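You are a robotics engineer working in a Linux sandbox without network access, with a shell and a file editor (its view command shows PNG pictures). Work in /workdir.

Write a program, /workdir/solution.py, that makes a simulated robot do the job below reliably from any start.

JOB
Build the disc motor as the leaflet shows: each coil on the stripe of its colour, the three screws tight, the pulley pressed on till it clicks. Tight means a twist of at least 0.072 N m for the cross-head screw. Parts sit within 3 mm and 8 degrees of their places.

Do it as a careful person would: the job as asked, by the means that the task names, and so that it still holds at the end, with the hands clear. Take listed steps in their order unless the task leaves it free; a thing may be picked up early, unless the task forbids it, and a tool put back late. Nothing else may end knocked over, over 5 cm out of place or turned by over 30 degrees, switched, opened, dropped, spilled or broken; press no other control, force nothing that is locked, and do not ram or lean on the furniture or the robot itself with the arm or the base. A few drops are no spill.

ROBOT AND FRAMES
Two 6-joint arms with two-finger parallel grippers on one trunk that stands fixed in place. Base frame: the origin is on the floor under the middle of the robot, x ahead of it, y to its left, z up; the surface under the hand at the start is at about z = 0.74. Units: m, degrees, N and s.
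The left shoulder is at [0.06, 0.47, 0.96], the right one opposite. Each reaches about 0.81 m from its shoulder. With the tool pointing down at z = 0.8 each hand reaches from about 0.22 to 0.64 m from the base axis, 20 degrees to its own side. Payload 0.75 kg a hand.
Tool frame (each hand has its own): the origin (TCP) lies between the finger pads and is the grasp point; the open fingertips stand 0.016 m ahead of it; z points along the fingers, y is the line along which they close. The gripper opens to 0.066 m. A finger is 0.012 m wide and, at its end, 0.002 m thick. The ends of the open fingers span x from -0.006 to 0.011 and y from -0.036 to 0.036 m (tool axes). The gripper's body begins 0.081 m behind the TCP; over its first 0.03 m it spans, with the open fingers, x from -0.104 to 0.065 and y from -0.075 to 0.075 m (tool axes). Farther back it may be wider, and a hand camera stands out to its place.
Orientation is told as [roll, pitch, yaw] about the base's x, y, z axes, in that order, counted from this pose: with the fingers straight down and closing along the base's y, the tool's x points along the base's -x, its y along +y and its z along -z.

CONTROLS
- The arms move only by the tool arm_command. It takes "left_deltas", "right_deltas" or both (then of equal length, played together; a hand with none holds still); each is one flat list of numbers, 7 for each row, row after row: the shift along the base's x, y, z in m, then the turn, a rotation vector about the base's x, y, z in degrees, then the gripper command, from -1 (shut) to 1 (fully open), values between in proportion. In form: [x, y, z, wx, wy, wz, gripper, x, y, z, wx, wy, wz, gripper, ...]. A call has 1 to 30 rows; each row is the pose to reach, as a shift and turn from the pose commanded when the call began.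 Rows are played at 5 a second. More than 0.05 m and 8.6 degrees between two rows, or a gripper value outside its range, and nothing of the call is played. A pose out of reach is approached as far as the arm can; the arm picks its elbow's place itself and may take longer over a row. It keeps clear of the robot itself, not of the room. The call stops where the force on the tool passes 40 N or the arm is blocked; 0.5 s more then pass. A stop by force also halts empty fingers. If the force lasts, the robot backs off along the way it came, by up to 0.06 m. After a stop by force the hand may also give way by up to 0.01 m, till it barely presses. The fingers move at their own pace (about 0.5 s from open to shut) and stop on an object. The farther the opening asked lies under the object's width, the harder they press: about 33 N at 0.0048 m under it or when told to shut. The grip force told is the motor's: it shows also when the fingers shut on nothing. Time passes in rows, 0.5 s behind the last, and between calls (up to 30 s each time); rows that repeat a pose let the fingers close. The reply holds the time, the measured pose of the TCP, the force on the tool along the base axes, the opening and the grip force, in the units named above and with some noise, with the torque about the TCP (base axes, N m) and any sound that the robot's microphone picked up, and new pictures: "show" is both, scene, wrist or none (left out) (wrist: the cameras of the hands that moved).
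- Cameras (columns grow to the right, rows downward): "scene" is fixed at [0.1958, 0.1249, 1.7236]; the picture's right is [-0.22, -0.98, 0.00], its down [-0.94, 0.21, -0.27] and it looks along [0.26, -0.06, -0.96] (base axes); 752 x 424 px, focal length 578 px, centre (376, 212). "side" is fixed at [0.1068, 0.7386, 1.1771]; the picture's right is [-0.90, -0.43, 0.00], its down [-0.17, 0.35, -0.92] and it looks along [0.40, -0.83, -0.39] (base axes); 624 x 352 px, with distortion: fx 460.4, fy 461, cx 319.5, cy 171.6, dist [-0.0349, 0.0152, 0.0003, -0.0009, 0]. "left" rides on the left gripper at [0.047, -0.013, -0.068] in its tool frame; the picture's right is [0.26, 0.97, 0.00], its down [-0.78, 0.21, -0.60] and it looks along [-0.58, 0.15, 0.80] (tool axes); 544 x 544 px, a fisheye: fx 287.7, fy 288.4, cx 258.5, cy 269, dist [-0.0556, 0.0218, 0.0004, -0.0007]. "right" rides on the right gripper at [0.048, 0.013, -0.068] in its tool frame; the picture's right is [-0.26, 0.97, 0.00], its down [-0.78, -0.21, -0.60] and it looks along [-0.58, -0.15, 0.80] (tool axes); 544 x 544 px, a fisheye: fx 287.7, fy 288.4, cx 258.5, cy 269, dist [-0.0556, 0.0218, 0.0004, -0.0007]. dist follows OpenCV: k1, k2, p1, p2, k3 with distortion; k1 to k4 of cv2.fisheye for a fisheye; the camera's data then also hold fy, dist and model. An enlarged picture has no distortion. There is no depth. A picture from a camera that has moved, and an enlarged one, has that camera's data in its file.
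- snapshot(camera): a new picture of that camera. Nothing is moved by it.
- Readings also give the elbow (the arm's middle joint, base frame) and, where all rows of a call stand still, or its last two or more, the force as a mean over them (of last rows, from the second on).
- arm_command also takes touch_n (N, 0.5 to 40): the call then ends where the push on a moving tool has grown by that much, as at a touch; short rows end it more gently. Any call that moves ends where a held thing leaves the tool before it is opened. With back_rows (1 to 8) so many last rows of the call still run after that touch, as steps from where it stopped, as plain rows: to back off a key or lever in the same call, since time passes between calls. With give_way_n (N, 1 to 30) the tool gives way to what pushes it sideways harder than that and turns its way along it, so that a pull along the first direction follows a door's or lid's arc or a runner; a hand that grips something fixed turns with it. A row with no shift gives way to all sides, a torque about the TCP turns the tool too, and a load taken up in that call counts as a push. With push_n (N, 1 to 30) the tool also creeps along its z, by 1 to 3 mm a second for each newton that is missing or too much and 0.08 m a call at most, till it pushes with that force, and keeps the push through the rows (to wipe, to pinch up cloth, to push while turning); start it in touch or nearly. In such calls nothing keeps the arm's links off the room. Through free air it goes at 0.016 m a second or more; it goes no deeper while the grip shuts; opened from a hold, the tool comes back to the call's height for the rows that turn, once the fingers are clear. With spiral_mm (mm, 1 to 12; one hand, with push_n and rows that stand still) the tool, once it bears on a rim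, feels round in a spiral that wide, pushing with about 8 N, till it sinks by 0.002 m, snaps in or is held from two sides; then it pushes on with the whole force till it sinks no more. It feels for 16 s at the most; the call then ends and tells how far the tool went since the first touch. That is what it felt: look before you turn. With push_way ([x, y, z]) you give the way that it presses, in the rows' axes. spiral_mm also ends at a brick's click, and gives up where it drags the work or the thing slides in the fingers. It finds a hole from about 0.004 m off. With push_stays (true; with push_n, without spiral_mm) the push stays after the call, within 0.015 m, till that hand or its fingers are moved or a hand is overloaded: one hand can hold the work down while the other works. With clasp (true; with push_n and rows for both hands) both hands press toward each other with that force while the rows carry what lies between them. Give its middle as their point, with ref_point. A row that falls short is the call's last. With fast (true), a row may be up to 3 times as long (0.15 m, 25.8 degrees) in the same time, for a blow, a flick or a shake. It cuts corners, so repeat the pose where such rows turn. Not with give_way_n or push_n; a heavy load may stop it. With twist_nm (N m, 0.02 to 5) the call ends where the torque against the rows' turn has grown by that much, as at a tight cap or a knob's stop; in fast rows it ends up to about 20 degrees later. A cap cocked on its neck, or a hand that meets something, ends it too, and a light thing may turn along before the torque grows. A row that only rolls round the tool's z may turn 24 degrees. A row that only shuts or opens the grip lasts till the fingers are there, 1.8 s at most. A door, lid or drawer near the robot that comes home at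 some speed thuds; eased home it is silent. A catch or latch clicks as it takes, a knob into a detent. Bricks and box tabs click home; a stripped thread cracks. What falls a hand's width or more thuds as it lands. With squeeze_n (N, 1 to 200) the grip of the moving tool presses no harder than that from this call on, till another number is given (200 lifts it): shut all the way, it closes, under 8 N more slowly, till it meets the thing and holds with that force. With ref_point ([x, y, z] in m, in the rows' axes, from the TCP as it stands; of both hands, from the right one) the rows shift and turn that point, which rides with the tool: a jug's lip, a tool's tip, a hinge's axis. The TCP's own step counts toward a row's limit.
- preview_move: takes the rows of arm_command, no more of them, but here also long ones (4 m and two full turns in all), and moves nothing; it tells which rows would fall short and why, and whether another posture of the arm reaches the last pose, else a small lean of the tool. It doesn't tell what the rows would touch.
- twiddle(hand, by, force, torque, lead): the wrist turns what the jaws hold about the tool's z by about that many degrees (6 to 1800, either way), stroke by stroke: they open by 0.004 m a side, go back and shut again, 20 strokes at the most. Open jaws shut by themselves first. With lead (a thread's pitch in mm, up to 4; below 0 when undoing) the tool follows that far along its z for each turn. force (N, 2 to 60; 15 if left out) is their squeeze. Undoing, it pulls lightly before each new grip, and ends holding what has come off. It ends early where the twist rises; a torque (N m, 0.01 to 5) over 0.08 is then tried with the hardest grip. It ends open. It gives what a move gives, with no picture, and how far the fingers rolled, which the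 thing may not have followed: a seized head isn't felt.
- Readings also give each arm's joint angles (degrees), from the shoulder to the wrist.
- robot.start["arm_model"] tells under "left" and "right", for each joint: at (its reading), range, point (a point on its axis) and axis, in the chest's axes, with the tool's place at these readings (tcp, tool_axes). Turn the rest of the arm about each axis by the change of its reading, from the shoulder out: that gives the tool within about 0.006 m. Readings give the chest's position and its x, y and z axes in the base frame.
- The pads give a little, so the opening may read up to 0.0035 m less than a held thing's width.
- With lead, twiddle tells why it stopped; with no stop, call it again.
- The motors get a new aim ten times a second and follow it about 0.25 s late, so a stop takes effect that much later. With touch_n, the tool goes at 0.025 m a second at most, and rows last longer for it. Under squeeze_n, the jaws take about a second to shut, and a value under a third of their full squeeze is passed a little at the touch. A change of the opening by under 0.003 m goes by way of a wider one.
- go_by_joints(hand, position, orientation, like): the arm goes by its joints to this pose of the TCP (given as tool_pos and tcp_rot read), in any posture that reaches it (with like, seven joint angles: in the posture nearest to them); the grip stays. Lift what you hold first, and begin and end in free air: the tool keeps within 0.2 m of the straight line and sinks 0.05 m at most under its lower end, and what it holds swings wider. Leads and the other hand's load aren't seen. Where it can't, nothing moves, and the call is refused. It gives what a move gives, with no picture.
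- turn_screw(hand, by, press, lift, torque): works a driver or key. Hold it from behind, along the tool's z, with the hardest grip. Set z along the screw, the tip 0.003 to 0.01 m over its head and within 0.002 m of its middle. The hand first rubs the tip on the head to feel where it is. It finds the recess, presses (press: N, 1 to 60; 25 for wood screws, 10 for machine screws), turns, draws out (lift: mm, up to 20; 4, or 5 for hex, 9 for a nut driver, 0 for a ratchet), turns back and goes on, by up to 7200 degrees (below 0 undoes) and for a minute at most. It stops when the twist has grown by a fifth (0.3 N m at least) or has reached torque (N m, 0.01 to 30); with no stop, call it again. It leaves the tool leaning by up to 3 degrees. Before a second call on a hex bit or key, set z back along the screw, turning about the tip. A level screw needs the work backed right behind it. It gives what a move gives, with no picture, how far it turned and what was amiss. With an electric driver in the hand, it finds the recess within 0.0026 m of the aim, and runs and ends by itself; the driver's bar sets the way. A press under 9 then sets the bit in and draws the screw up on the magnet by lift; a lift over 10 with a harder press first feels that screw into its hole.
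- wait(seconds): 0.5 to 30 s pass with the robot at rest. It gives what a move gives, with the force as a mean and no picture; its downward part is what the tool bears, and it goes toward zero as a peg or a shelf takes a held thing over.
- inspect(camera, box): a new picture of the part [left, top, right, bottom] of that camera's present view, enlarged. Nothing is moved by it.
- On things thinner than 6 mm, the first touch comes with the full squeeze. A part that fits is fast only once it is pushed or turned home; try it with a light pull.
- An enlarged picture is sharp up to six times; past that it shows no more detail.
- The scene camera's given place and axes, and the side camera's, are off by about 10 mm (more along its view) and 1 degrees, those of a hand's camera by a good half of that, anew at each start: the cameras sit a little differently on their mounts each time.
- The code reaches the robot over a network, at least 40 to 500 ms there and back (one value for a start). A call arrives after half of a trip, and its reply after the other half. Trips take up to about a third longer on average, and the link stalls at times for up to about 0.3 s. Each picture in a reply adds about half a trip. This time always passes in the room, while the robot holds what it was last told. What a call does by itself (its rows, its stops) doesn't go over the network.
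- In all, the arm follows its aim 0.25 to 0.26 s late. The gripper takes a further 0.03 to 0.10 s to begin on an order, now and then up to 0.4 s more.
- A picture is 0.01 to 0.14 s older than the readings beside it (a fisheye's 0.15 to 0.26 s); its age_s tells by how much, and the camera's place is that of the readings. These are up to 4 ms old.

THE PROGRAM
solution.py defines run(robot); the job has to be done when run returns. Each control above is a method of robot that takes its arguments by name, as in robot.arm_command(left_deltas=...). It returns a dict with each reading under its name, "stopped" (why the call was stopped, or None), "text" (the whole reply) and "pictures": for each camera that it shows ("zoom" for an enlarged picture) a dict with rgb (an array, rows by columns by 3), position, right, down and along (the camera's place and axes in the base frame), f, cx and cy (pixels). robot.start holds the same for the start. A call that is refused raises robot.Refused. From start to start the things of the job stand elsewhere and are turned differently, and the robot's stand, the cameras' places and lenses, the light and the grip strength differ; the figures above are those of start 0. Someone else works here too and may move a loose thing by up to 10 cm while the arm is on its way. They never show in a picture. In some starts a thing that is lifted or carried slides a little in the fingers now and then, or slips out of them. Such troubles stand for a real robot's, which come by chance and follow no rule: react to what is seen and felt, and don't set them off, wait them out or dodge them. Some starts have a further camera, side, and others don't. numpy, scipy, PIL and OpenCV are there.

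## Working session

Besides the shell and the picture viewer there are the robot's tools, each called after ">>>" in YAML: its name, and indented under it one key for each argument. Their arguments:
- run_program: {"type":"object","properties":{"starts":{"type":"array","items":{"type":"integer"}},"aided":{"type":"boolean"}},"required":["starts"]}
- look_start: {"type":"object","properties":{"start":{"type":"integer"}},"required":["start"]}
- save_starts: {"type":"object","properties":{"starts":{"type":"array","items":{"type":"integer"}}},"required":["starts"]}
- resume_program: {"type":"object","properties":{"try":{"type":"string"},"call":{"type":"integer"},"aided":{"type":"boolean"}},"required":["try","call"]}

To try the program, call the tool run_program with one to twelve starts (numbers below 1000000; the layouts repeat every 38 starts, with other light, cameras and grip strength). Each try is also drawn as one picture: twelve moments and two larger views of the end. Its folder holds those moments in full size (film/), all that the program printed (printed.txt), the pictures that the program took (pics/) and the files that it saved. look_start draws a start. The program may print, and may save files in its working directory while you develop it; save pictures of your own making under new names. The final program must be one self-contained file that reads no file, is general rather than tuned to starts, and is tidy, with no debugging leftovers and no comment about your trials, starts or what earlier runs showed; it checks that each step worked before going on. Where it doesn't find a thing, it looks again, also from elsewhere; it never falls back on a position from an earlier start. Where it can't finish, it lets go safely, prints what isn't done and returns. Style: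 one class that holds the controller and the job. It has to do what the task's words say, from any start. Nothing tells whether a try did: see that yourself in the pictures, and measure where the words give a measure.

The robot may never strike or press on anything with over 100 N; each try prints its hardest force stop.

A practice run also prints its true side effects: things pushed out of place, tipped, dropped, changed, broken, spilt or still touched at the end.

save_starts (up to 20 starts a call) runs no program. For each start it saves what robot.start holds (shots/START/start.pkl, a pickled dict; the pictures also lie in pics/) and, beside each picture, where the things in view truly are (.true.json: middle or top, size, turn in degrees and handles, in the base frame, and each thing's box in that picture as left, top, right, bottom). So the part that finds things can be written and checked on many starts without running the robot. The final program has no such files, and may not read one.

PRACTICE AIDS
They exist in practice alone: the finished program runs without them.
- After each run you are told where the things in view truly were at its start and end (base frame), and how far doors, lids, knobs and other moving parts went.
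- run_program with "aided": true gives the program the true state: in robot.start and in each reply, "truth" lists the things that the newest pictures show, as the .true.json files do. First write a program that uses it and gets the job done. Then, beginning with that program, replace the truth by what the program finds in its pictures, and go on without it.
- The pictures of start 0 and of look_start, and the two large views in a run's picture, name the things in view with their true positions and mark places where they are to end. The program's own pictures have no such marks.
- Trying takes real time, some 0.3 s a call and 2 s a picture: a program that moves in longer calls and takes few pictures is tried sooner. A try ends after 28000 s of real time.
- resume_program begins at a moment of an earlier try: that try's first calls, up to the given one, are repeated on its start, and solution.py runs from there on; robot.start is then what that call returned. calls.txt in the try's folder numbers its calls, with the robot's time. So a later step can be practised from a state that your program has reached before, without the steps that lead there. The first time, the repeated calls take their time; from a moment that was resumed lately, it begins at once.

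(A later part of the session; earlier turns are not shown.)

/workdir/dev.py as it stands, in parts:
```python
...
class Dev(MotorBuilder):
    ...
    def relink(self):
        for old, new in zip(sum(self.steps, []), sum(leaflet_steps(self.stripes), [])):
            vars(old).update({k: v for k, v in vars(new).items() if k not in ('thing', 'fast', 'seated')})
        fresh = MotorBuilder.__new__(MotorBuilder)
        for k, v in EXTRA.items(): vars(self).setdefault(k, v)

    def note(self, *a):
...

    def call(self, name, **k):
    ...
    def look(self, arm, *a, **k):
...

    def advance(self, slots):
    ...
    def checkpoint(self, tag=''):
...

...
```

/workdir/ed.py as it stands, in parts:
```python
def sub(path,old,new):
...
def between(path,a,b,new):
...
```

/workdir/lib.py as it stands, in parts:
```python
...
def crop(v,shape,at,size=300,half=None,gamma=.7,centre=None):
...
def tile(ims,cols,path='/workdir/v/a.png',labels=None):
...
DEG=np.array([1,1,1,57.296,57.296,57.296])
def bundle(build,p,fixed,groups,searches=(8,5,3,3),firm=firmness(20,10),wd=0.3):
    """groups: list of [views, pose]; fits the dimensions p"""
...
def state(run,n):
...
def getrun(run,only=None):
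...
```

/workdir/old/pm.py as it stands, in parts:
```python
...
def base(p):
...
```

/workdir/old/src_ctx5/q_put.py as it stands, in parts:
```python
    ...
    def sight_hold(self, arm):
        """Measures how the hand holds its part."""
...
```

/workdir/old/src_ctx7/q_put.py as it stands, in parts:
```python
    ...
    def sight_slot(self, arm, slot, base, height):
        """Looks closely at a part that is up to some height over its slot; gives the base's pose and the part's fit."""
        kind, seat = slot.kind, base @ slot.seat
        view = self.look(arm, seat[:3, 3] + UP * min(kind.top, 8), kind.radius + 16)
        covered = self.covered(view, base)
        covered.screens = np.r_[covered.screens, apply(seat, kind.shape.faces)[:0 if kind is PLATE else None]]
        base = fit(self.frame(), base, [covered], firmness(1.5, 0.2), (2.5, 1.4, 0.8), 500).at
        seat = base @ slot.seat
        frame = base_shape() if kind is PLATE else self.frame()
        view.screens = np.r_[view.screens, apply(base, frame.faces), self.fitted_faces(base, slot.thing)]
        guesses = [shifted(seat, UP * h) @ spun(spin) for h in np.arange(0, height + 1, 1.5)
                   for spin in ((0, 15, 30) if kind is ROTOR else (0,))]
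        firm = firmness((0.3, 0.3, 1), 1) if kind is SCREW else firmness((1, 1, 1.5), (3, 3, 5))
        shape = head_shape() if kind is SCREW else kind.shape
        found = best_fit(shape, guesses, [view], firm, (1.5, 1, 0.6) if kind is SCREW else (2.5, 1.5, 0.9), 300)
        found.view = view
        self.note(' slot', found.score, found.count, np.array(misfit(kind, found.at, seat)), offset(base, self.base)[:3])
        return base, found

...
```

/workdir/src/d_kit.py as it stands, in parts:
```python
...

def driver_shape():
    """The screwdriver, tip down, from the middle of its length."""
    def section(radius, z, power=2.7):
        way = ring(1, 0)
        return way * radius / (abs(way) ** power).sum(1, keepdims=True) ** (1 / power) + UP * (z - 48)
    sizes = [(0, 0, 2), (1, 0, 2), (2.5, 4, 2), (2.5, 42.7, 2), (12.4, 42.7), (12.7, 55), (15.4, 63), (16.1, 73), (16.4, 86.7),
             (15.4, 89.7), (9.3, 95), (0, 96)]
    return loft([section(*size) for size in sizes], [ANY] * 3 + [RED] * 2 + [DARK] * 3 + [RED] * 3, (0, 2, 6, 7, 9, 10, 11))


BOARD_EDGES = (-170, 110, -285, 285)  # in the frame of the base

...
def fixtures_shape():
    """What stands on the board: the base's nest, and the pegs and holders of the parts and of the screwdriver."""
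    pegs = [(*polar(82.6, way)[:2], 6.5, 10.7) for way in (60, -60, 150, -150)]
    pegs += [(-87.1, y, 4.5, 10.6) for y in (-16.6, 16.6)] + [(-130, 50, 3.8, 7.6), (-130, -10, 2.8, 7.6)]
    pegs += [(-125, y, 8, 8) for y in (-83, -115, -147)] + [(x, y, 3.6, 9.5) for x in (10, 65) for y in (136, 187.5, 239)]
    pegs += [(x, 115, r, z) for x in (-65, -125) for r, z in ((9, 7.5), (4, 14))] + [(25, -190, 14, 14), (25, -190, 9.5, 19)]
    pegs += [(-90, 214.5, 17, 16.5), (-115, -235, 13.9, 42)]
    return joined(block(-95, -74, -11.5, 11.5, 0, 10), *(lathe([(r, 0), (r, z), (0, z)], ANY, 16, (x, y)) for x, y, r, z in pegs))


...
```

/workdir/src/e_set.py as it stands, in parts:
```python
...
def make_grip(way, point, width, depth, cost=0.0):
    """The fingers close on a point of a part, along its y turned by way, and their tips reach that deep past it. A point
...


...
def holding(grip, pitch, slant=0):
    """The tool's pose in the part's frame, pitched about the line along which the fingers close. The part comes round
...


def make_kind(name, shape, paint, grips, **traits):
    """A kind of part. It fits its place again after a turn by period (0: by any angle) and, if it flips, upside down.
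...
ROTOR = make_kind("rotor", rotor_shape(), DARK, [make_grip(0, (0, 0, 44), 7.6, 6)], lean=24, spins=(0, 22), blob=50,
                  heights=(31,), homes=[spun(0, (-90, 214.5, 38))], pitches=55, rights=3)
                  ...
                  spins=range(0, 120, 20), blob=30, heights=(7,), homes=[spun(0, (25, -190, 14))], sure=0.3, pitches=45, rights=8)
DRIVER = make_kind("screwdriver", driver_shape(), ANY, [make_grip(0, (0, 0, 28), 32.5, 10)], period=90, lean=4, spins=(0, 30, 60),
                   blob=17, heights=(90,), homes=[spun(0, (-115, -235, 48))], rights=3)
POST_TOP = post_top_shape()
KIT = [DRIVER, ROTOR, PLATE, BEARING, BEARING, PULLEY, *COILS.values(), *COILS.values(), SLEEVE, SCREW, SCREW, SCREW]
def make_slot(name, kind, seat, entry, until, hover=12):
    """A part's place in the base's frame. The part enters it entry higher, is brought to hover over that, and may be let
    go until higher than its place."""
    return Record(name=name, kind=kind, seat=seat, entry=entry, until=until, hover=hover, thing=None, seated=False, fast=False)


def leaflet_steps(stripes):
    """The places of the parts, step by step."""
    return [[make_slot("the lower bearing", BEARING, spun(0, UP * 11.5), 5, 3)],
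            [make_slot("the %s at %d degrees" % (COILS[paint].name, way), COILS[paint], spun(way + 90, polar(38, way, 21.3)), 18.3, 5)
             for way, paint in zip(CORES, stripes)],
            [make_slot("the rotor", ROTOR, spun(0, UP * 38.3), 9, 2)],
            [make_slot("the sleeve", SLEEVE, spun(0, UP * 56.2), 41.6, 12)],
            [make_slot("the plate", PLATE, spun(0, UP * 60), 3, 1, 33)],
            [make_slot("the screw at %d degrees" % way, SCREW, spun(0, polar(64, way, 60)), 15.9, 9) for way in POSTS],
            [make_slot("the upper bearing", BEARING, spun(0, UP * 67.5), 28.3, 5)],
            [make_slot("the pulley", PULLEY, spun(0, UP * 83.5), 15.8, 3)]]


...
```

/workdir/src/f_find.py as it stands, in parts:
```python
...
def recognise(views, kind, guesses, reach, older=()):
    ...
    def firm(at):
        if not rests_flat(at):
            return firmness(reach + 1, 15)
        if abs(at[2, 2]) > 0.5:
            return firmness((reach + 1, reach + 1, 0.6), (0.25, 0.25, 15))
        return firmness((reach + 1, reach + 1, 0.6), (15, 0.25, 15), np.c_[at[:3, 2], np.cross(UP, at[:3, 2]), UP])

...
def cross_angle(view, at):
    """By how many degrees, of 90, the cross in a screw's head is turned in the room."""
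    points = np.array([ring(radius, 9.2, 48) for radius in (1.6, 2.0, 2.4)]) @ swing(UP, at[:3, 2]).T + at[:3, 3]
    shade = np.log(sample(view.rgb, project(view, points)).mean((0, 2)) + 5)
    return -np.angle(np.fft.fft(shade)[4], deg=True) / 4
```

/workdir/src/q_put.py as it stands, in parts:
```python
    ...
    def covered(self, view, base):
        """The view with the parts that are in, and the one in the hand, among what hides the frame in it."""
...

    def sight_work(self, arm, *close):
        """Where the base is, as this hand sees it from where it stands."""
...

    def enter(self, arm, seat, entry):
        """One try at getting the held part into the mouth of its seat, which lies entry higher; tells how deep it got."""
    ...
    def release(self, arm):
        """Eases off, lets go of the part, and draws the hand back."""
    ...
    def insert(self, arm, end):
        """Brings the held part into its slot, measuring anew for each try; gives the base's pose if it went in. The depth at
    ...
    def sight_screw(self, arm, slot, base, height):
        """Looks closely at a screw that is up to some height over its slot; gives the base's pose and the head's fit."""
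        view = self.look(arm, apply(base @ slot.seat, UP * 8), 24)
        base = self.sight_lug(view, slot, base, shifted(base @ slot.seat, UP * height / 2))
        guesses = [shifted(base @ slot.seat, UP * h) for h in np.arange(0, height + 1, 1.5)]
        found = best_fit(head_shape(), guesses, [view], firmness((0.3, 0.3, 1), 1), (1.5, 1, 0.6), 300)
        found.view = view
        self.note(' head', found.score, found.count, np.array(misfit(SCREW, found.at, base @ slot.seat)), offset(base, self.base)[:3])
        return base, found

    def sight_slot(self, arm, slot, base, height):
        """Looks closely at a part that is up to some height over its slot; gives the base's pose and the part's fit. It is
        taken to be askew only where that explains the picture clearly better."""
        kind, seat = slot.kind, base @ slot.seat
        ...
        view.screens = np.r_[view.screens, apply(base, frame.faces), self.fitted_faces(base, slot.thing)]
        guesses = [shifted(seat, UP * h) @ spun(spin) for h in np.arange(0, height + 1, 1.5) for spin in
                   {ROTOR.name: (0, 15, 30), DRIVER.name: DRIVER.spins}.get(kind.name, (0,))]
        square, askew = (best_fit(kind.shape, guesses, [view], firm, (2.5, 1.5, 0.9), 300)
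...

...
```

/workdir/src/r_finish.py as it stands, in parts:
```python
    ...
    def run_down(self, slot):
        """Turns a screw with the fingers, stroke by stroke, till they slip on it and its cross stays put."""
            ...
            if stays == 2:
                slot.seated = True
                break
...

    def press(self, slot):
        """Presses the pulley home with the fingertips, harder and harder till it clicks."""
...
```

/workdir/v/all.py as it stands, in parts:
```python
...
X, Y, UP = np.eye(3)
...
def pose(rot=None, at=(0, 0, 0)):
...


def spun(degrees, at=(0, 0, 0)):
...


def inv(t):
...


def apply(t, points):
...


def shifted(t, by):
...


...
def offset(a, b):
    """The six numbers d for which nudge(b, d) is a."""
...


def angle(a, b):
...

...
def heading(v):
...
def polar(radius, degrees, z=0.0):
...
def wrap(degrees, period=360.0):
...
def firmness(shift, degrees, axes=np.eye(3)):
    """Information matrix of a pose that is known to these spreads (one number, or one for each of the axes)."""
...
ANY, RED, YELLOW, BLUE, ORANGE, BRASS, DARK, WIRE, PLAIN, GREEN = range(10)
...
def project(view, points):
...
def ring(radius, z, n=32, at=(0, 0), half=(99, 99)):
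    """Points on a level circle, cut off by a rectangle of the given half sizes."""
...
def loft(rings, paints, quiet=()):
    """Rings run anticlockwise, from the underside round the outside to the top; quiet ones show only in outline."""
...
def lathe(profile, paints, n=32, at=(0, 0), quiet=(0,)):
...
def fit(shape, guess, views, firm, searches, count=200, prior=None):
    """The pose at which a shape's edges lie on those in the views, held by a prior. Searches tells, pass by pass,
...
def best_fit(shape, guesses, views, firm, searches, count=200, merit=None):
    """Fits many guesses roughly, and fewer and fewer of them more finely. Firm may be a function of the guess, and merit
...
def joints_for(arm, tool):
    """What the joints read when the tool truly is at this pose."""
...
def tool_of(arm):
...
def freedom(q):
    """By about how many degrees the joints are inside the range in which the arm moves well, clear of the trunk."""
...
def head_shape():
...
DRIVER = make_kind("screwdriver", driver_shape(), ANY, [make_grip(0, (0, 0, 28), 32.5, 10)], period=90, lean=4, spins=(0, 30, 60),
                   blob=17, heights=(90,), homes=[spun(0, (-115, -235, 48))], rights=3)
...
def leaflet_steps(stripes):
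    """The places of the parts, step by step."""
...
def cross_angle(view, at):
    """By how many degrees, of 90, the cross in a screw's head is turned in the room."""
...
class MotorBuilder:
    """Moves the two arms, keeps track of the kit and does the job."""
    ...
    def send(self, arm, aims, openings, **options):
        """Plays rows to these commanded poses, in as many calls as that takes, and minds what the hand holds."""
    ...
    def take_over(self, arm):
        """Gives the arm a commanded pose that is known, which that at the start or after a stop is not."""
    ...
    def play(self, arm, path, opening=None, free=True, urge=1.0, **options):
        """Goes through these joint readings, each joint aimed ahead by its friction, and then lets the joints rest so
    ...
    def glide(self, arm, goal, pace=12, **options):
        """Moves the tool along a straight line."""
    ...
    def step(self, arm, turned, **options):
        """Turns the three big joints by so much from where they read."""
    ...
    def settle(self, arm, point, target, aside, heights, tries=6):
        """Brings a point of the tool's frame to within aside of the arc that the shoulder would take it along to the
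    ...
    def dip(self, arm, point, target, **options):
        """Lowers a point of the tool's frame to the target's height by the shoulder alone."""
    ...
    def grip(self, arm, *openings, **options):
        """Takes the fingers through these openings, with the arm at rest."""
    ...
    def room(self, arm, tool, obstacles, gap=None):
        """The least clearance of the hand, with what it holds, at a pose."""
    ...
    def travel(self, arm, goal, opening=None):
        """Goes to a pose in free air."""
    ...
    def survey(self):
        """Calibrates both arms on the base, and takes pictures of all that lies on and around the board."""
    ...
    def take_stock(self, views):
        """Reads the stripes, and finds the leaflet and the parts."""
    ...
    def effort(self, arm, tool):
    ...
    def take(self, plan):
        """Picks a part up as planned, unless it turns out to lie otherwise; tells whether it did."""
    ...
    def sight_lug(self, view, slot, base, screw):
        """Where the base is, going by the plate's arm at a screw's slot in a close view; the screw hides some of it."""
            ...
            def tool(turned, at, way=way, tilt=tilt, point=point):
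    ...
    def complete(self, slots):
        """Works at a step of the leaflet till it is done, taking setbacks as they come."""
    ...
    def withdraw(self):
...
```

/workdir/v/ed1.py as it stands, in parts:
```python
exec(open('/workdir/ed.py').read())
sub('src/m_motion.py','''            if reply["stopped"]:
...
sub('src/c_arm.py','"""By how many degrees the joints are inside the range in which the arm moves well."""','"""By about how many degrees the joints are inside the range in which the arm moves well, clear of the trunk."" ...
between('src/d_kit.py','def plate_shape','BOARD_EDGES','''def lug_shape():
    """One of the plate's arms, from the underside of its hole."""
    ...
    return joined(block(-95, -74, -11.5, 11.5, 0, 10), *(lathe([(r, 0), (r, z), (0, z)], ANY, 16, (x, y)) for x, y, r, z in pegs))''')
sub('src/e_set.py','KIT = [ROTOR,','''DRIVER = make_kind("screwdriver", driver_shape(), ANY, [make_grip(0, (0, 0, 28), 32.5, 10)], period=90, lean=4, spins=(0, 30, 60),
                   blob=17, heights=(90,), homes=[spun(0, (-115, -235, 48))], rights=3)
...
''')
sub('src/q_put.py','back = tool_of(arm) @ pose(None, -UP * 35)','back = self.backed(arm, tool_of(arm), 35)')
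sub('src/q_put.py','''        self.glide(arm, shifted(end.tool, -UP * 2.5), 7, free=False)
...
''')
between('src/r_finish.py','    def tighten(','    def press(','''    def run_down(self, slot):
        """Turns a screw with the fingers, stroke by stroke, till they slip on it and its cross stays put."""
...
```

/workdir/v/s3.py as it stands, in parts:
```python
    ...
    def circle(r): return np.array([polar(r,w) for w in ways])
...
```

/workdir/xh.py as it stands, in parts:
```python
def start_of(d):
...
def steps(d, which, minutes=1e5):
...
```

View /workdir/v/a.png

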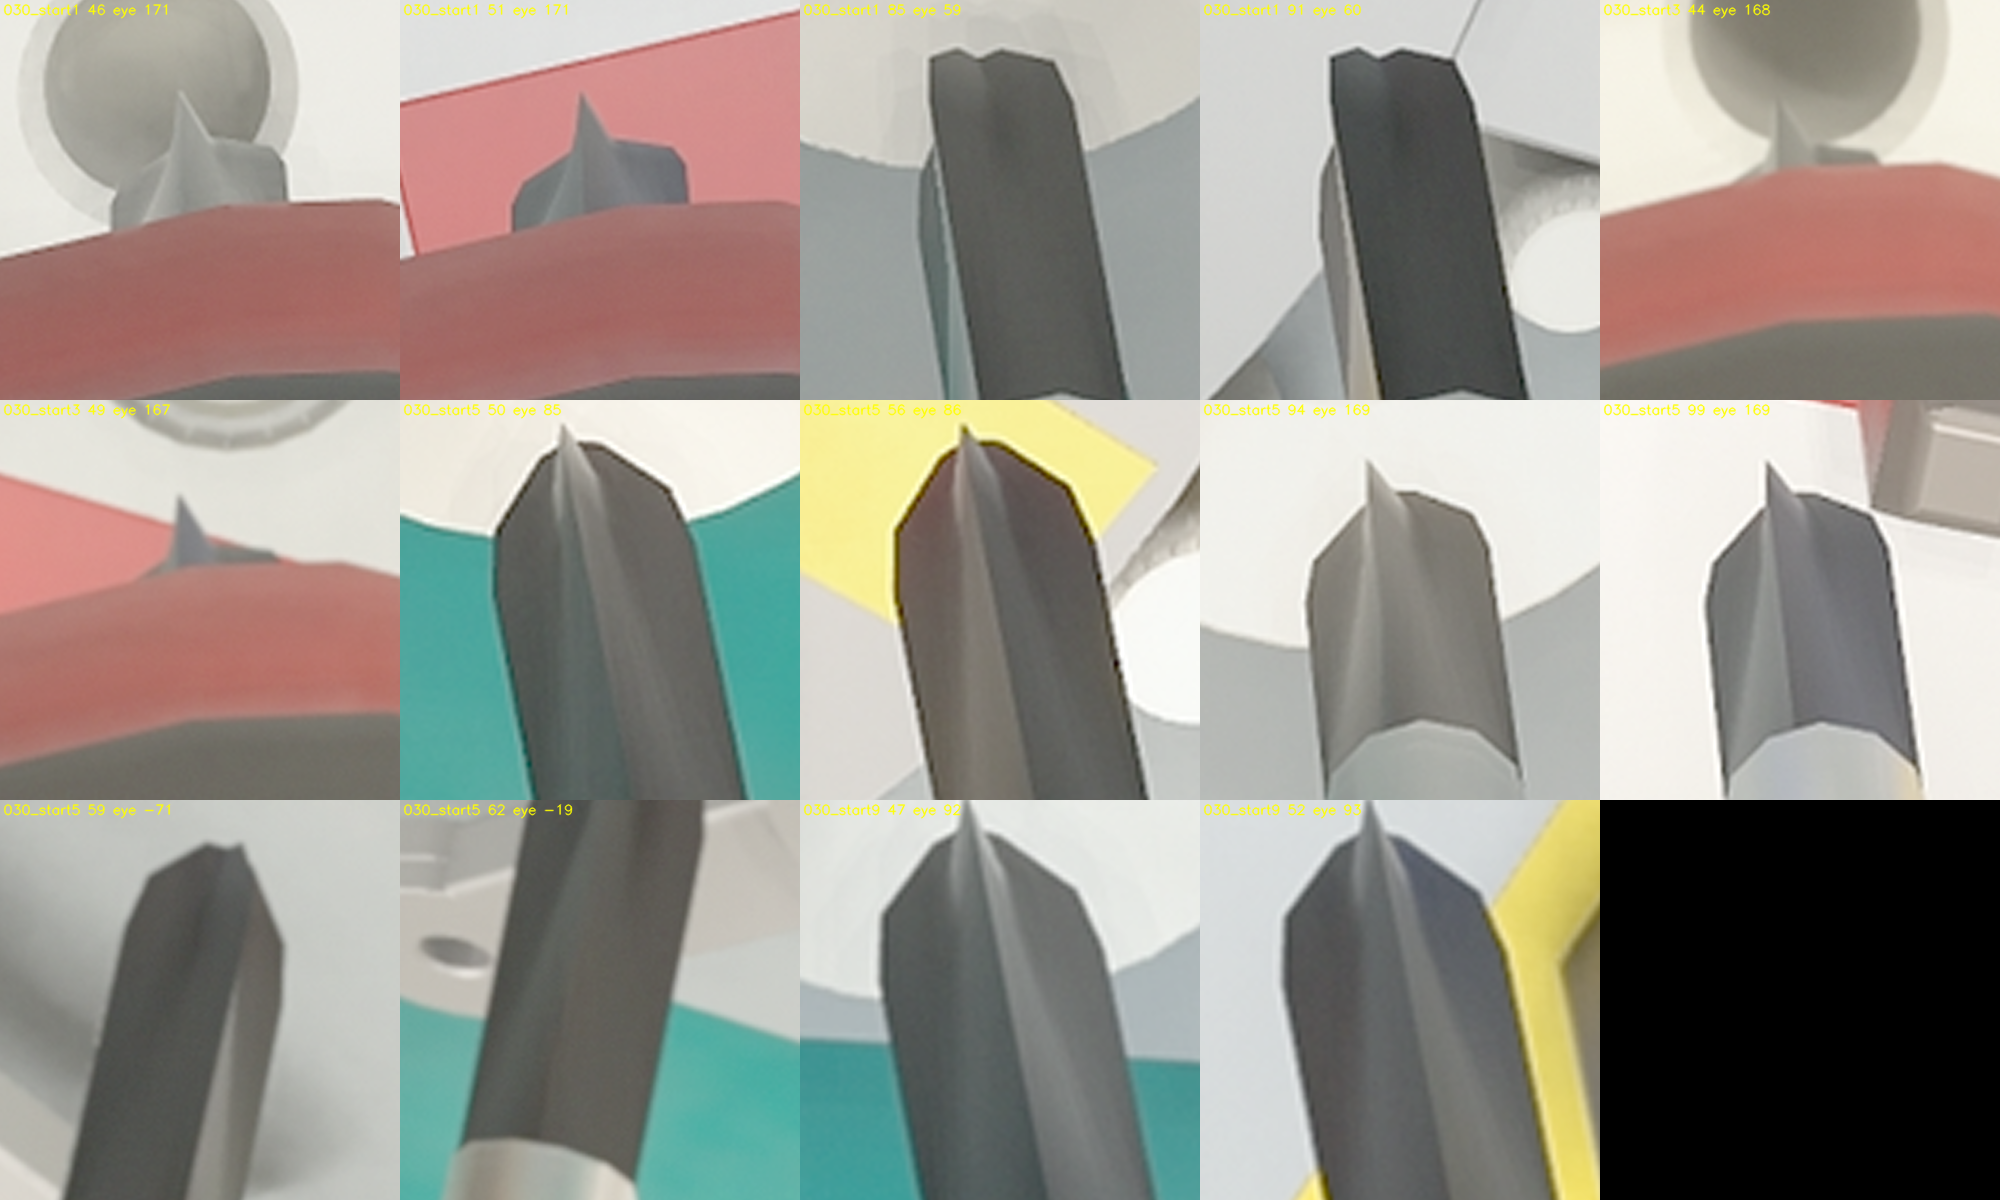

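```bash
cd /workdir && cat > v/d5.py <<'E'
exec(open('/workdir/lib.py').read())
def build(p): return lathe([(p['ro'],0),(p['ro'],p['h']-p['b']),(p['ro']-p['b'],p['h']),(p['rc'],p['h']),(p['ri'],p['h']-p['c']),(p['ri'],20)],PLAIN,32,quiet=(1,5))
p=dict(ro=13.6,h=42.5,b=0.4,rc=4.3,ri=3.6,c=0.8); groups=[]
for run,holds in (('030_start1',((46,47,48),(85,86,87),(95,96))),('030_start3',((44,45,46),)),('030_start5',((50,51,52),(67,68),(94,95,96))),('030_start9',((47,48,49),))):
    L=getrun(run,set(sum(holds,()))); byn={v.n:v for v in L.views}
    for h in holds:
        V=[byn[n] for n in h]; at=L.base@pose(None,(-115,-235,0))
        for v in V: v.screens=np.r_[v.screens,apply(v.tool@v.hold,DRIVER.shape.faces)]
        f=fit(build(p),at,V,firmness(2,.3),(4,2.5,1.5,1),500); groups.append([V,f.at]); print(run,h,round(f.score,2),offset(f.at,at)*DEG)
p,poses=bundle(build,p,('b',),groups,(7,5,4,3,3,3),firmness((1,1,.5),.2))
for g,a in zip(groups,poses): print(offset(a,g[1])*DEG)
s=build(p); tile([crop(max(g[0],key=lambda v:v.focal[0]),s,a,400,gamma=1.3) for g,a in zip(groups,poses)],4)
E
python3 v/d5.py; cat > v/c1.py <<'E'
exec(open('/workdir/lib.py').read())
L=getrun('029_start9',{433,439,445,451}); ims=[]
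for v in L.views:
    seat=L.base@spun(0,(64,0,60)); d=MotorBuilder.__new__(MotorBuilder); d.note=print
    slot=leaflet_steps((RED,)*6)[5][0]; base=d.sight_lug(v,slot,L.base,seat)
    f=best_fit(head_shape(),[base@slot.seat],[v],firmness((.3,.3,1),1),(1.5,1,.6),300); a=cross_angle(v,f.at)
    P=project(v,f.at[:3,3]+UP*10+np.array([polar(5,a+90*k) for k in range(4)])); c=project(v,f.at[:3,3]+UP*10); k=200/(v.focal[0]*8/np.linalg.norm(f.at[:3,3]-v.at[:3,3]))
    M=np.array([[k,0,200-c[0]*k],[0,k,200-c[1]*k]]); im=cv2.warpAffine(((v.raw[...,::-1]/255.)**.5*255).astype('u1'),M,(400,400),flags=cv2.INTER_CUBIC)
    for q in P: cv2.circle(im,tuple((M@np.r_[q,1]).astype(int)),5,(0,0,255),-1)
    ims.append(im)
tile(ims,4,'/workdir/v/b.png')
E
python3 v/c1.py
```

```text
030_start1 (46, 47, 48) 0.61 [-1.01  0.    6.26 -0.08 -1.15  0.25]
030_start1 (85, 86, 87) 0.64 [ 1.56  1.32  5.45 -1.12  1.01  0.19]
030_start1 (95, 96) 0.78 [ 1.04  1.15  5.33 -1.35  0.55 -0.01]
030_start3 (44, 45, 46) 0.58 [-1.22 -0.07  7.07 -0.21 -1.11 -0.14]
030_start5 (50, 51, 52) 0.62 [-1.27  2.4   5.   -1.67 -0.27 -0.09]
030_start5 (67, 68) 0.68 [ 0.22  3.09  4.89 -0.84  0.35 -0.02]
030_start5 (94, 95, 96) 0.62 [-1.78  1.29  6.69 -1.24 -1.06  0.13]
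030_start9 (47, 48, 49) 0.63 [-0.4   0.88  4.96 -1.5  -0.23 -0.34]
ro=13.64(0.02) h=43.23(0.06) rc=4.00(0.01) ri=4.13(0.03) c=0.80(0.05)
[ 0.22  0.04 -0.94  0.15 -0.13  0.16]
[-0.37 -0.33 -1.13 -0.13  0.26  0.06]
[-0.24 -0.5  -0.92 -0.59  0.29  0.01]
[ 0.12  0.01 -0.42  0.06 -0.11 -0.22]
[ 0.08 -0.6  -1.14 -0.29 -0.   -0.05]
[-0.42 -0.71 -1.15 -0.59  0.39 -0.02]
[ 0.35 -0.31 -1.19 -0.14 -0.28  0.08]
[ 0.07 -0.44 -1.11 -0.24 -0.08 -0.32]
 lug 0.7024233069216523 190 [1.84 0.43 0.09]
 lug 0.6984270353589731 181 [1.79 0.44 0.19]
 lug 0.6914799470761747 186 [ 1.99 -0.11  0.05]
 lug 0.7356743501783485 191 [2.07 0.15 0.1 ]
```

View /workdir/v/b.png

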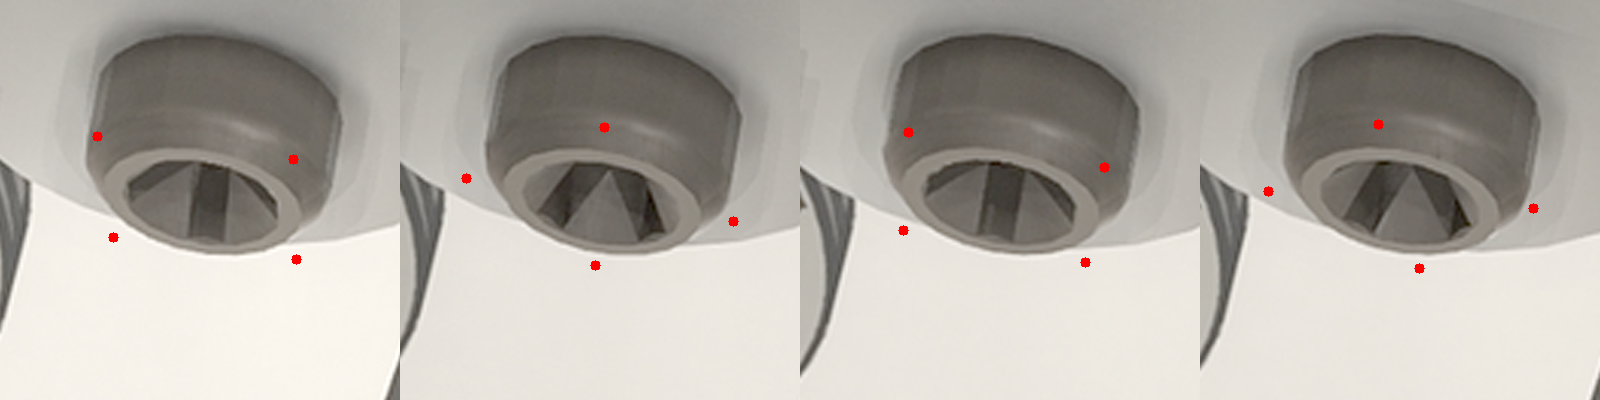

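```bash
cd /workdir && sed -i 's/p=dict(ro=13.6,h=42.5,b=0.4,rc=4.3,ri=3.6,c=0.8)/p=dict(ro=13.0,h=42.5,b=0.3,rc=4.3,ri=3.6,c=0.7)/' v/d5.py && python3 v/d5.py
```

```text
030_start1 (46, 47, 48) 0.64 [-2.92 -0.18 13.23 -0.03 -1.42  0.08]
030_start1 (85, 86, 87) 0.64 [ 4.3   4.   10.26 -0.81  0.6   0.21]
030_start1 (95, 96) 0.76 [ 2.78  4.48 10.11 -0.83  0.26 -0.01]
030_start3 (44, 45, 46) 0.61 [-3.11  0.05 14.67 -0.16 -1.37 -0.11]
030_start5 (50, 51, 52) 0.63 [-1.97  6.72  9.76 -1.29 -0.2  -0.07]
030_start5 (67, 68) 0.67 [ 1.62  5.66  8.6  -1.41  0.69  0.03]
030_start5 (94, 95, 96) 0.65 [-3.9   3.33 12.29 -1.32 -1.28  0.02]
030_start9 (47, 48, 49) 0.66 [-0.88  4.2   9.49 -1.21 -0.23 -0.31]
ro=13.26(0.01) h=41.17(0.06) rc=3.91(0.01) ri=4.00(0.02) c=0.73(0.04)
[ 0.54  0.07 -1.4   0.07  0.42  0.33]
[-1.31 -1.21 -0.94 -0.06  0.3   0.18]
[-0.85 -1.62 -0.81 -0.57  0.31 -0.01]
[ 0.55 -0.02 -1.62  0.08  0.42 -0.31]
[ 0.32 -2.13 -0.97 -0.3   0.03 -0.1 ]
[-0.71 -1.22 -0.32 -0.06  0.12  0.  ]
[ 0.71 -0.68 -1.1   0.31  0.31  0.15]
[ 0.2  -1.42 -0.75 -0.03  0.01 -0.47]
```

View /workdir/v/a.png

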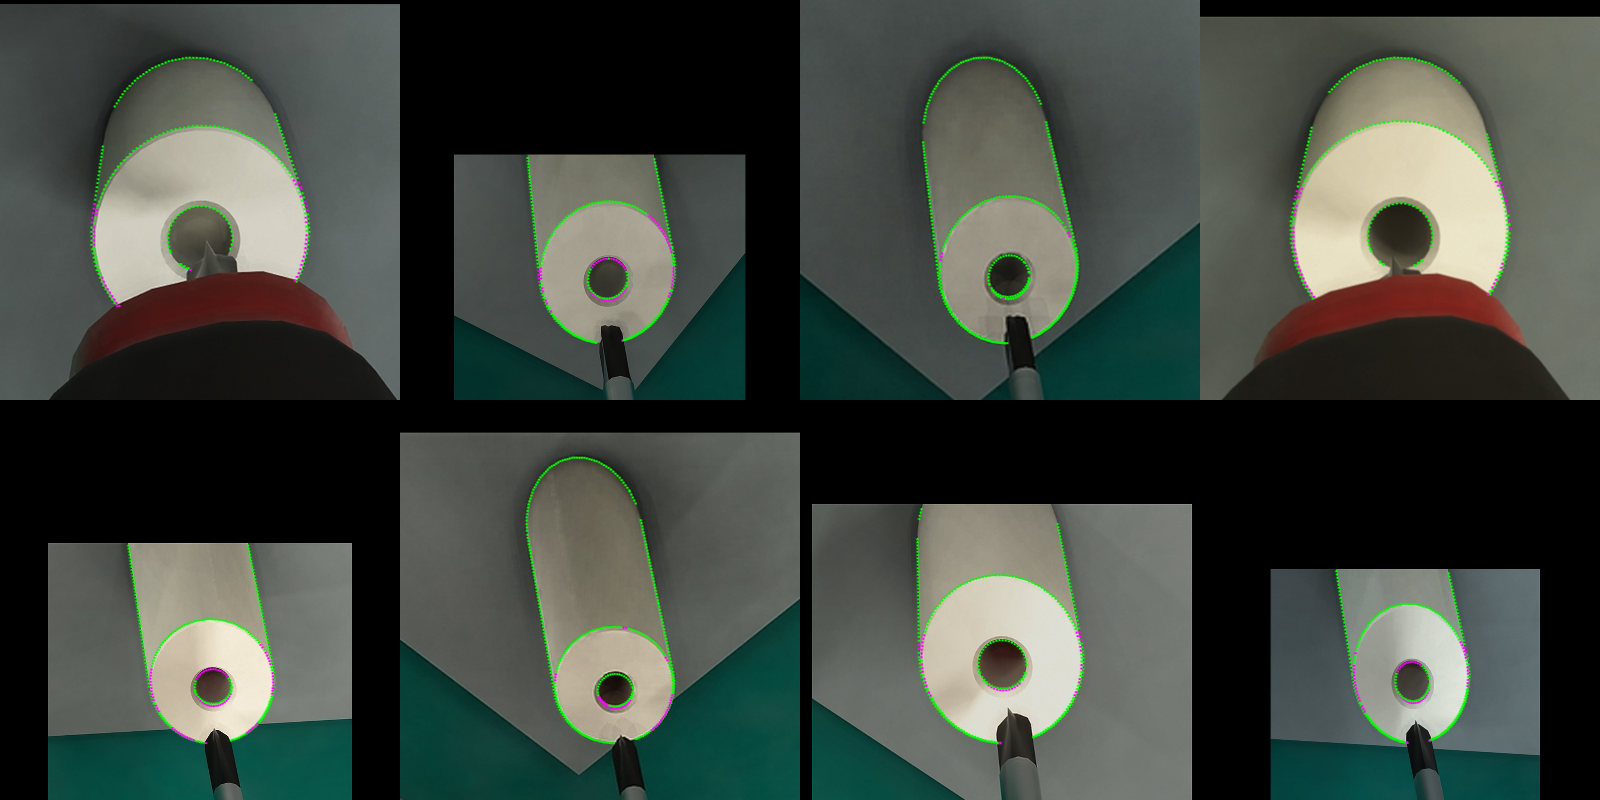

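```bash
cd /workdir && cat > v/ed2.py <<'E'
exec(open('/workdir/ed.py').read())
between('src/d_kit.py','def driver_shape','BOARD_EDGES','''def driver_shape():
    """The screwdriver, tip down, from the middle of its length. Its blades lie along x and y."""
    way = ring(1, 0)
    squarish = way / (abs(way) ** 2.72).sum(1, keepdims=True) ** (1 / 2.72) * (1.05, 1, 1)
    shaft = [way * r + UP * z for r, z in ((0, -46.4), (1, -46.4), (3, -42.7), (3, -31.5), (3, -3.2))]
    handle = [squarish * r + UP * z for r, z in ((11.6, -3.2), (13.1, -1.2), (12.2, 3.8), (12.2, 7.4), (13.5, 11), (15.3, 17),
                                                 (15.95, 25), (16, 39.3), (15.2, 42.3), (9.7, 45.9), (0, 47.9))]
    return loft(shaft + handle, [ANY, DARK, DARK, ANY] + [RED] * 4 + [DARK] * 4 + [RED] * 3, (0, 1, 2, 5, 6, 7, 9, 10, 11, 13, 14, 15))


''')
sub('src/d_kit.py','(-115, -235, 13.9, 42)','(-115, -235, 14.2, 44.8)')
between('src/e_set.py','DRIVER = make_kind','POST_TOP','''DRIVER = make_kind("screwdriver", driver_shape(), ANY, [make_grip(way, (0, 0, 28), width, 10, cost) for way, width, cost in
                                                       ((0, 32.2, 0), (90, 35.5, 1), (45, 36.5, 5), (135, 36.5, 5))],
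                   period=180, lean=4, blob=17, heights=(90,), homes=[spun(9.5, (-115, -235, 48))], rights=3)
''')
sub('src/e_set.py','''def leaflet_steps(''','''HOLDER = make_slot("the screwdriver", DRIVER, DRIVER.homes[0], 43, 10)


def leaflet_steps(''')
sub('src/e_set.py','seated=False, fast=False','cross=None, fast=False')
sub('dev.py',"'seated'","'cross'")
sub('src/r_finish.py','slot.seated = True','slot.cross = cross')
sub('src/q_put.py',''' for spin in
                   {ROTOR.name: (0, 15, 30), DRIVER.name: DRIVER.spins}.get(kind.name, (0,))]''','''
                   for spin in ((0, 15, 30) if kind is ROTOR else (0,))]''')
sub('src/f_find.py','(0.25, 0.25, 15))\n        return firmness((reach + 1, reach + 1, 0.6), (15,','(0.25, 0.25, 2 if kind is DRIVER else 15))\n        return firmness((reach + 1, reach + 1, 0.6), (15,')
sub('src/f_find.py','"""By how many degrees, of 90, the cross in a screw\'s head is turned in the room."""','"""By how many degrees, of 90, the dark slots in a screw\'s head are turned in the room."""')
sub('src/f_find.py','-np.angle(np.fft.fft(shade)[4], deg=True) / 4','-np.angle(-np.fft.fft(shade)[4], deg=True) / 4')
sub('src/r_finish.py','    def press(self','''    def bite(self, arm, hold, slot):
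        """The best pose for the screwdriver, held so, in a screw's cross: one from which the arm can turn it on."""
        seats = [spun(slot.cross + way, apply(self.base, slot.seat[:3, 3] + UP * (7 - DRIVER.foot))) for way in range(0, 360, 90)]
        bites = [Record(slot=slot, seat=seat, tool=seat @ inv(hold),
                        cost=max(self.effort(arm, shifted(seat, UP * up) @ spun(turned) @ inv(hold))
                                 for up, turned in ((15, 0), (0, -20), (0, -45)))) for seat in seats]
        return min(bites, key=lambda bite: bite.cost)

    def bitings(self, slots):
        """Gives what it costs an arm to tighten these screws with the screwdriver, held so that the camera sees its tip."""
        def endings(arm, hold):
            bites = sorted((self.bite(arm, hold, slot) for slot in slots), key=lambda bite: bite.cost)
            if hold[0, 2] > -0.3 or bites[0].cost == math.inf:
                return []
            return [Record(tool=bites[0].tool, cost=np.mean([min(bite.cost, 60) for bite in bites]))]
        return endings

    def sight_cross(self, arm, slot, base):
        """Where the base is, and the screwdriver's pose in a screw's cross, as the hand that holds it there sees them."""
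        base, found = self.sight_screw(arm, slot, base, 1.5)
        if found.score < 0.3:
            raise RuntimeError("%s can't be made out" % slot.name)
        slot.cross, spin = cross_angle(found.view, found.at), heading((tool_of(arm) @ arm.hold)[:3, 0])
        self.note(' cross', slot.cross, spin)
        return base, spun(spin + wrap(slot.cross - spin, 90), found.at[:3, 3] + UP * (7 - DRIVER.foot))

    def stow(self, arm):
        """Puts the screwdriver back into its holder, turned as it was."""
        thing = arm.held
        base = self.insert(arm, Record(slot=HOLDER, seat=self.base @ HOLDER.seat))
        if base is None:
            raise RuntimeError("the screwdriver won't go into its holder")
        thing.at = self.base @ HOLDER.seat
        self.release(arm)

    def press(self''')
sub('src/q_put.py','''        view = self.look(arm, apply(base @ slot.seat, UP * 8), 24)
''','''        view = self.covered(self.look(arm, apply(base @ slot.seat, UP * 8), 24), base) if arm.held else self.look(arm, apply(base @ slot.seat, UP * 8), 24)
''')
between('src/q_put.py','        view = self.covered(self.look(arm, apply(base @ slot.seat, UP * 8), 24)','        base = self.sight_lug(view, slot, base, shifted','''        view = self.look(arm, apply(base @ slot.seat, UP * 8), 24)
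        if arm.held:
            view.screens = np.r_[view.screens, apply(view.tool @ arm.hold, arm.held.kind.shape.faces)]
''')
E
python3 v/ed2.py && cat > x12.py <<'E'


def yaw_of(d, slot):
    p = apply(d.base, slot.seat[:3, 3]) / 1000
    T = [t for t in d.reply.get('truth', []) if 'head screw' in t['name'] and t['centre'][2] > 0.79]
    D = [t for t in d.reply.get('truth', []) if 'driver' in t['name']]
    return [(t['yaw'], t['centre']) for t in T + D]


def rolls(d, arm, slot, step, count, opening, every=0, **k):
    start, r0 = arm.aim, arm.read
    for i in range(1, count + 1):
        aim = start @ spun(step * i)
        reply = d.send(arm, [aim] * 4, [opening] * 4, **k)
        got = heading((inv(r0) @ arm.read)[:3, 0])
        seen = ''
        if every and i % every == 0:
            d.look(arm, apply(d.base @ slot.seat, UP * 8), 24); seen = yaw_of(d, slot)
        d.note('roll', step * i, 'lag', wrap(step * i - got), 'T', float(np.dot(reply[arm.hand + '_wrist_torque'], arm.read[:3, 2])), np.array(reply[arm.hand + '_wrist_force']), 'gap', arm.gap, reply[arm.hand + '_finger_force'], 'z', tool_of(arm)[2, 3], seen)
        if 'crack' in reply['text'] or reply['stopped']: return True


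def experiment(d):
    s = start_of(d); d.note('start', s)
    d.take_stock(d.survey())
    d.complete(d.steps[4])
    upright = s in (1, 22, 2)
    slot = d.steps[5][2 if upright else 0]
    for _ in range(8):
        if slot.thing is None:
            try: d.advance([slot])
            except RuntimeError: pass
    d.checkpoint('in'); d.run_down(slot); d.checkpoint('down')
    thing = d.things[0]
    if upright:
        fan = d.fan(slot); arm = fan.arm
        d.travel(arm, fan.tool(0, apply(d.base, slot.seat[:3, 3] + UP * 24)), 19)
        base, found = d.sight_screw(arm, slot, d.sight_work(arm), 1.5); d.note('yaw', cross_angle(found.view, found.at), yaw_of(d, slot))
        goal = fan.tool(0, apply(base @ slot.seat, UP * 5.9)); d.glide(arm, goal); d.settle(arm, fan.point, apply(goal, fan.point), 0.7, (-0.5, 0.5), 4)
        rolls(d, arm, slot, 4, 6, 19); d.grip(arm, 12, 0, 0, squeeze_n=200)
        rolls(d, arm, slot, 4, 8, 0, 4)
        if s != 2: rolls(d, arm, slot, -4, 12, 0, 3)
        d.grip(arm, 19, 19); d.glide(arm, shifted(tool_of(arm), UP * 20))
        base, found = d.sight_screw(arm, slot, base, 1.5); slot.cross = cross_angle(found.view, found.at); d.note('yaw', slot.cross, yaw_of(d, slot))
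        arm = d.arms[0]; grip = DRIVER.grips[0]
        for _ in range(4):
            tool = min([thing.at @ spun(w) @ holding(grip, 0) for w in (0, 180)], key=lambda t: d.effort(arm, t))
            if d.take(Record(arm=arm, thing=thing, grip=grip, hold=inv(tool) @ thing.at, take=Record(tool=tool, opening=46))): break
    else:
        for _ in range(4):
            plan = d.plan(thing, d.bitings([slot]), 80); arm = plan.arm
            d.note('PLAN', arm.hand, plan.cost, plan.grip.width, np.degrees(joints_for(arm, plan.take.tool)).round(), np.degrees(joints_for(arm, plan.end.tool)).round(), angle(plan.hold[:3, 2], -UP))
            if d.take(plan): break
    d.sight_hold(arm); d.checkpoint('held')
    bite = d.bite(arm, arm.hold, slot)
    d.travel(arm, shifted(bite.tool, UP * 15))
    base = d.sight_work(arm)
    point = apply(arm.hold, UP * DRIVER.foot)
    if s == 2:
        for torque in (0.072, 0.072, 0.15, 0.3, 0.6, 1.2):
            d.sight_hold(arm); base, seat = d.sight_cross(arm, slot, base); d.note('yaw', yaw_of(d, slot))
            point = apply(arm.hold, UP * DRIVER.foot)
            d.glide(arm, shifted(seat, UP * 8) @ inv(arm.hold)); d.settle(arm, point, apply(seat, UP * (DRIVER.foot + 3)), 0.7, (3, 7))
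            r = d.call('turn_screw', hand=arm.hand, by=120, press=10, lift=4, torque=torque)
            d.note('TURN', torque, r['stopped'], [l for l in r['text'].split('\n') if not l.startswith(('left', 'chest', 'right_j', 'right_e'))])
            d.take_over(arm); d.travel(arm, shifted(bite.tool, UP * 15))
            if 'crack' in r['text']: break
    else:
        for rep in range(2):
            d.sight_hold(arm); base, seat = d.sight_cross(arm, slot, base); d.note('yaw', yaw_of(d, slot))
            point = apply(arm.hold, UP * DRIVER.foot)
            depth = d.enter(arm, seat, 3)
            d.dip(arm, point, apply(seat, UP * (DRIVER.foot - 4))); d.note('pressed', apply(tool_of(arm), point) - apply(seat, UP * DRIVER.foot), np.array(d.reply[arm.hand + '_wrist_force']))
            d.look(arm, apply(base @ slot.seat, UP * 8), 14)
            if upright:
                d.send(arm, [shifted(arm.aim, -UP * 6)] * 2, [0] * 2)
                if s == 22 and rep == 0: d.grip(arm, 0, 0, 0, squeeze_n=10)
                if s == 22 and rep == 1: d.grip(arm, 0, 0, 0, squeeze_n=200)
                if rolls(d, arm, slot, 3, 36, 0, 2): break
            else:
                for k in range(1, 8):
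                    q = [joints_for(arm, shifted(seat, -UP * 5) @ spun(-t) @ inv(arm.hold)) for t in (8 * k - 4, 8 * k)]
                    if freedom(q[1]) < -1: break
                    reply = d.play(arm, q, free=False)
                    d.look(arm, apply(base @ slot.seat, UP * 8), 14)
                    d.note('cone', 8 * k, heading((inv(seat) @ tool_of(arm) @ arm.hold)[:3, 0]), apply(tool_of(arm), point) - apply(seat, UP * DRIVER.foot), np.array(reply[arm.hand + '_wrist_force']), np.array(reply[arm.hand + '_wrist_torque']), arm.gap, yaw_of(d, slot))
            d.step(arm, np.zeros(3), free=False)
            d.glide(arm, shifted(tool_of(arm), UP * 15))
            d.sight_hold(arm); base, seat = d.sight_cross(arm, slot, base); d.note('yaw', yaw_of(d, slot))
            bite = d.bite(arm, arm.hold, slot)
            if bite.cost == math.inf: break
            d.travel(arm, shifted(bite.tool, UP * 15))
    d.glide(arm, shifted(tool_of(arm), UP * 15)); d.grip(arm, 0, 0, squeeze_n=200)
    d.stow(arm)
    d.withdraw()
E
./mk.sh x12.py && cat > v/p1.py <<'E'
exec(open('/workdir/lib.py').read())
for run,n in (('030_start1',37),('030_start3',37),('030_start5',37),('030_start9',36)):
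    d=state(run,n); d.note=lambda *a:0; th=d.things[0]; th.at=d.base@DRIVER.homes[0]; slots=leaflet_steps(d.stripes)[5]
    for seed in range(4):
        for s,c in zip(slots,np.random.default_rng(seed).random(3)*90): s.cross=c
        t=time.time(); p=d.plan(th,d.bitings(slots),80)
        print(run,round(p.cost,1),p.arm.hand,p.grip.width,round(angle(p.hold[:3,2],-UP)),np.degrees(joints_for(p.arm,p.take.tool)).round(),[round(d.bite(p.arm,p.hold,s).cost,1) for s in slots],round(time.time()-t,1))
E
python3 v/p1.py
```

```text
030_start1 2.1 right 32.2 20 [ 15. -78. 130.  -9.  18.   6.] [np.float64(0.5), np.float64(0.7), np.float64(0.7)] 0.4
030_start1 2.1 right 32.2 20 [ 15. -78. 130.  -9.  18.   6.] [np.float64(0.7), np.float64(0.5), np.float64(0.7)] 0.4
030_start1 2.3 right 32.2 20 [ 15. -78. 130.  -9.  18.   6.] [np.float64(1.2), np.float64(0.7), np.float64(0.6)] 0.4
030_start1 2.4 right 32.2 20 [ 15. -78. 130.  -9.  18.   6.] [np.float64(1.6), np.float64(0.7), np.float64(0.5)] 0.4
030_start3 2.4 right 32.2 20 [ 24. -75. 128. -15.  19.  28.] [np.float64(1.0), np.float64(1.2), np.float64(0.7)] 0.4
030_start3 2.3 right 32.2 20 [ 24. -75. 128. -15.  19.  28.] [np.float64(1.2), np.float64(0.6), np.float64(0.7)] 0.4
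030_start3 2.9 right 32.2 20 [ 24. -75. 128. -15.  19.  28.] [np.float64(2.7), np.float64(1.1), np.float64(0.6)] 0.4
030_start3 3.4 right 32.2 20 [ 24. -75. 128. -15.  19.  28.] [np.float64(4.0), np.float64(1.3), np.float64(0.6)] 0.4
030_start5 4.2 right 32.2 20 [ 21. -70. 119. -12.  20.  18.] [np.float64(4.3), np.float64(3.7), np.float64(0.7)] 0.4
030_start5 3.9 right 32.2 20 [ 21. -70. 119. -12.  20.  18.] [np.float64(5.6), np.float64(1.4), np.float64(0.7)] 0.4
030_start5 6.6 right 35.5 30 [ 33. -54.  98. -32.  62. 129.] [np.float64(7.7), np.float64(2.9), np.float64(1.4)] 0.4
030_start5 7.8 right 36.5 20 [ 28. -65. 112. -31.  36.  84.] [np.float64(4.5), np.float64(0.8), np.float64(0.7)] 0.4
030_start9 12.6 left 35.5 50 [-62. -12.  25. -28.  32.  43.] [np.float64(5.9), np.float64(5.6), np.float64(6.4)] 0.4
030_start9 8.6 right 32.2 40 [  33.  -34.   64.   19.   96. -163.] [np.float64(9.3), np.float64(5.2), np.float64(3.1)] 0.4
030_start9 11.6 right 36.5 40 [ 60. -53.  99. -45.  57. 124.] [np.float64(6.0), np.float64(3.3), np.float64(2.7)] 0.4
030_start9 11.8 right 36.5 40 [ 60. -53.  99. -45.  57. 124.] [np.float64(6.3), np.float64(3.4), np.float64(2.8)] 0.4
```

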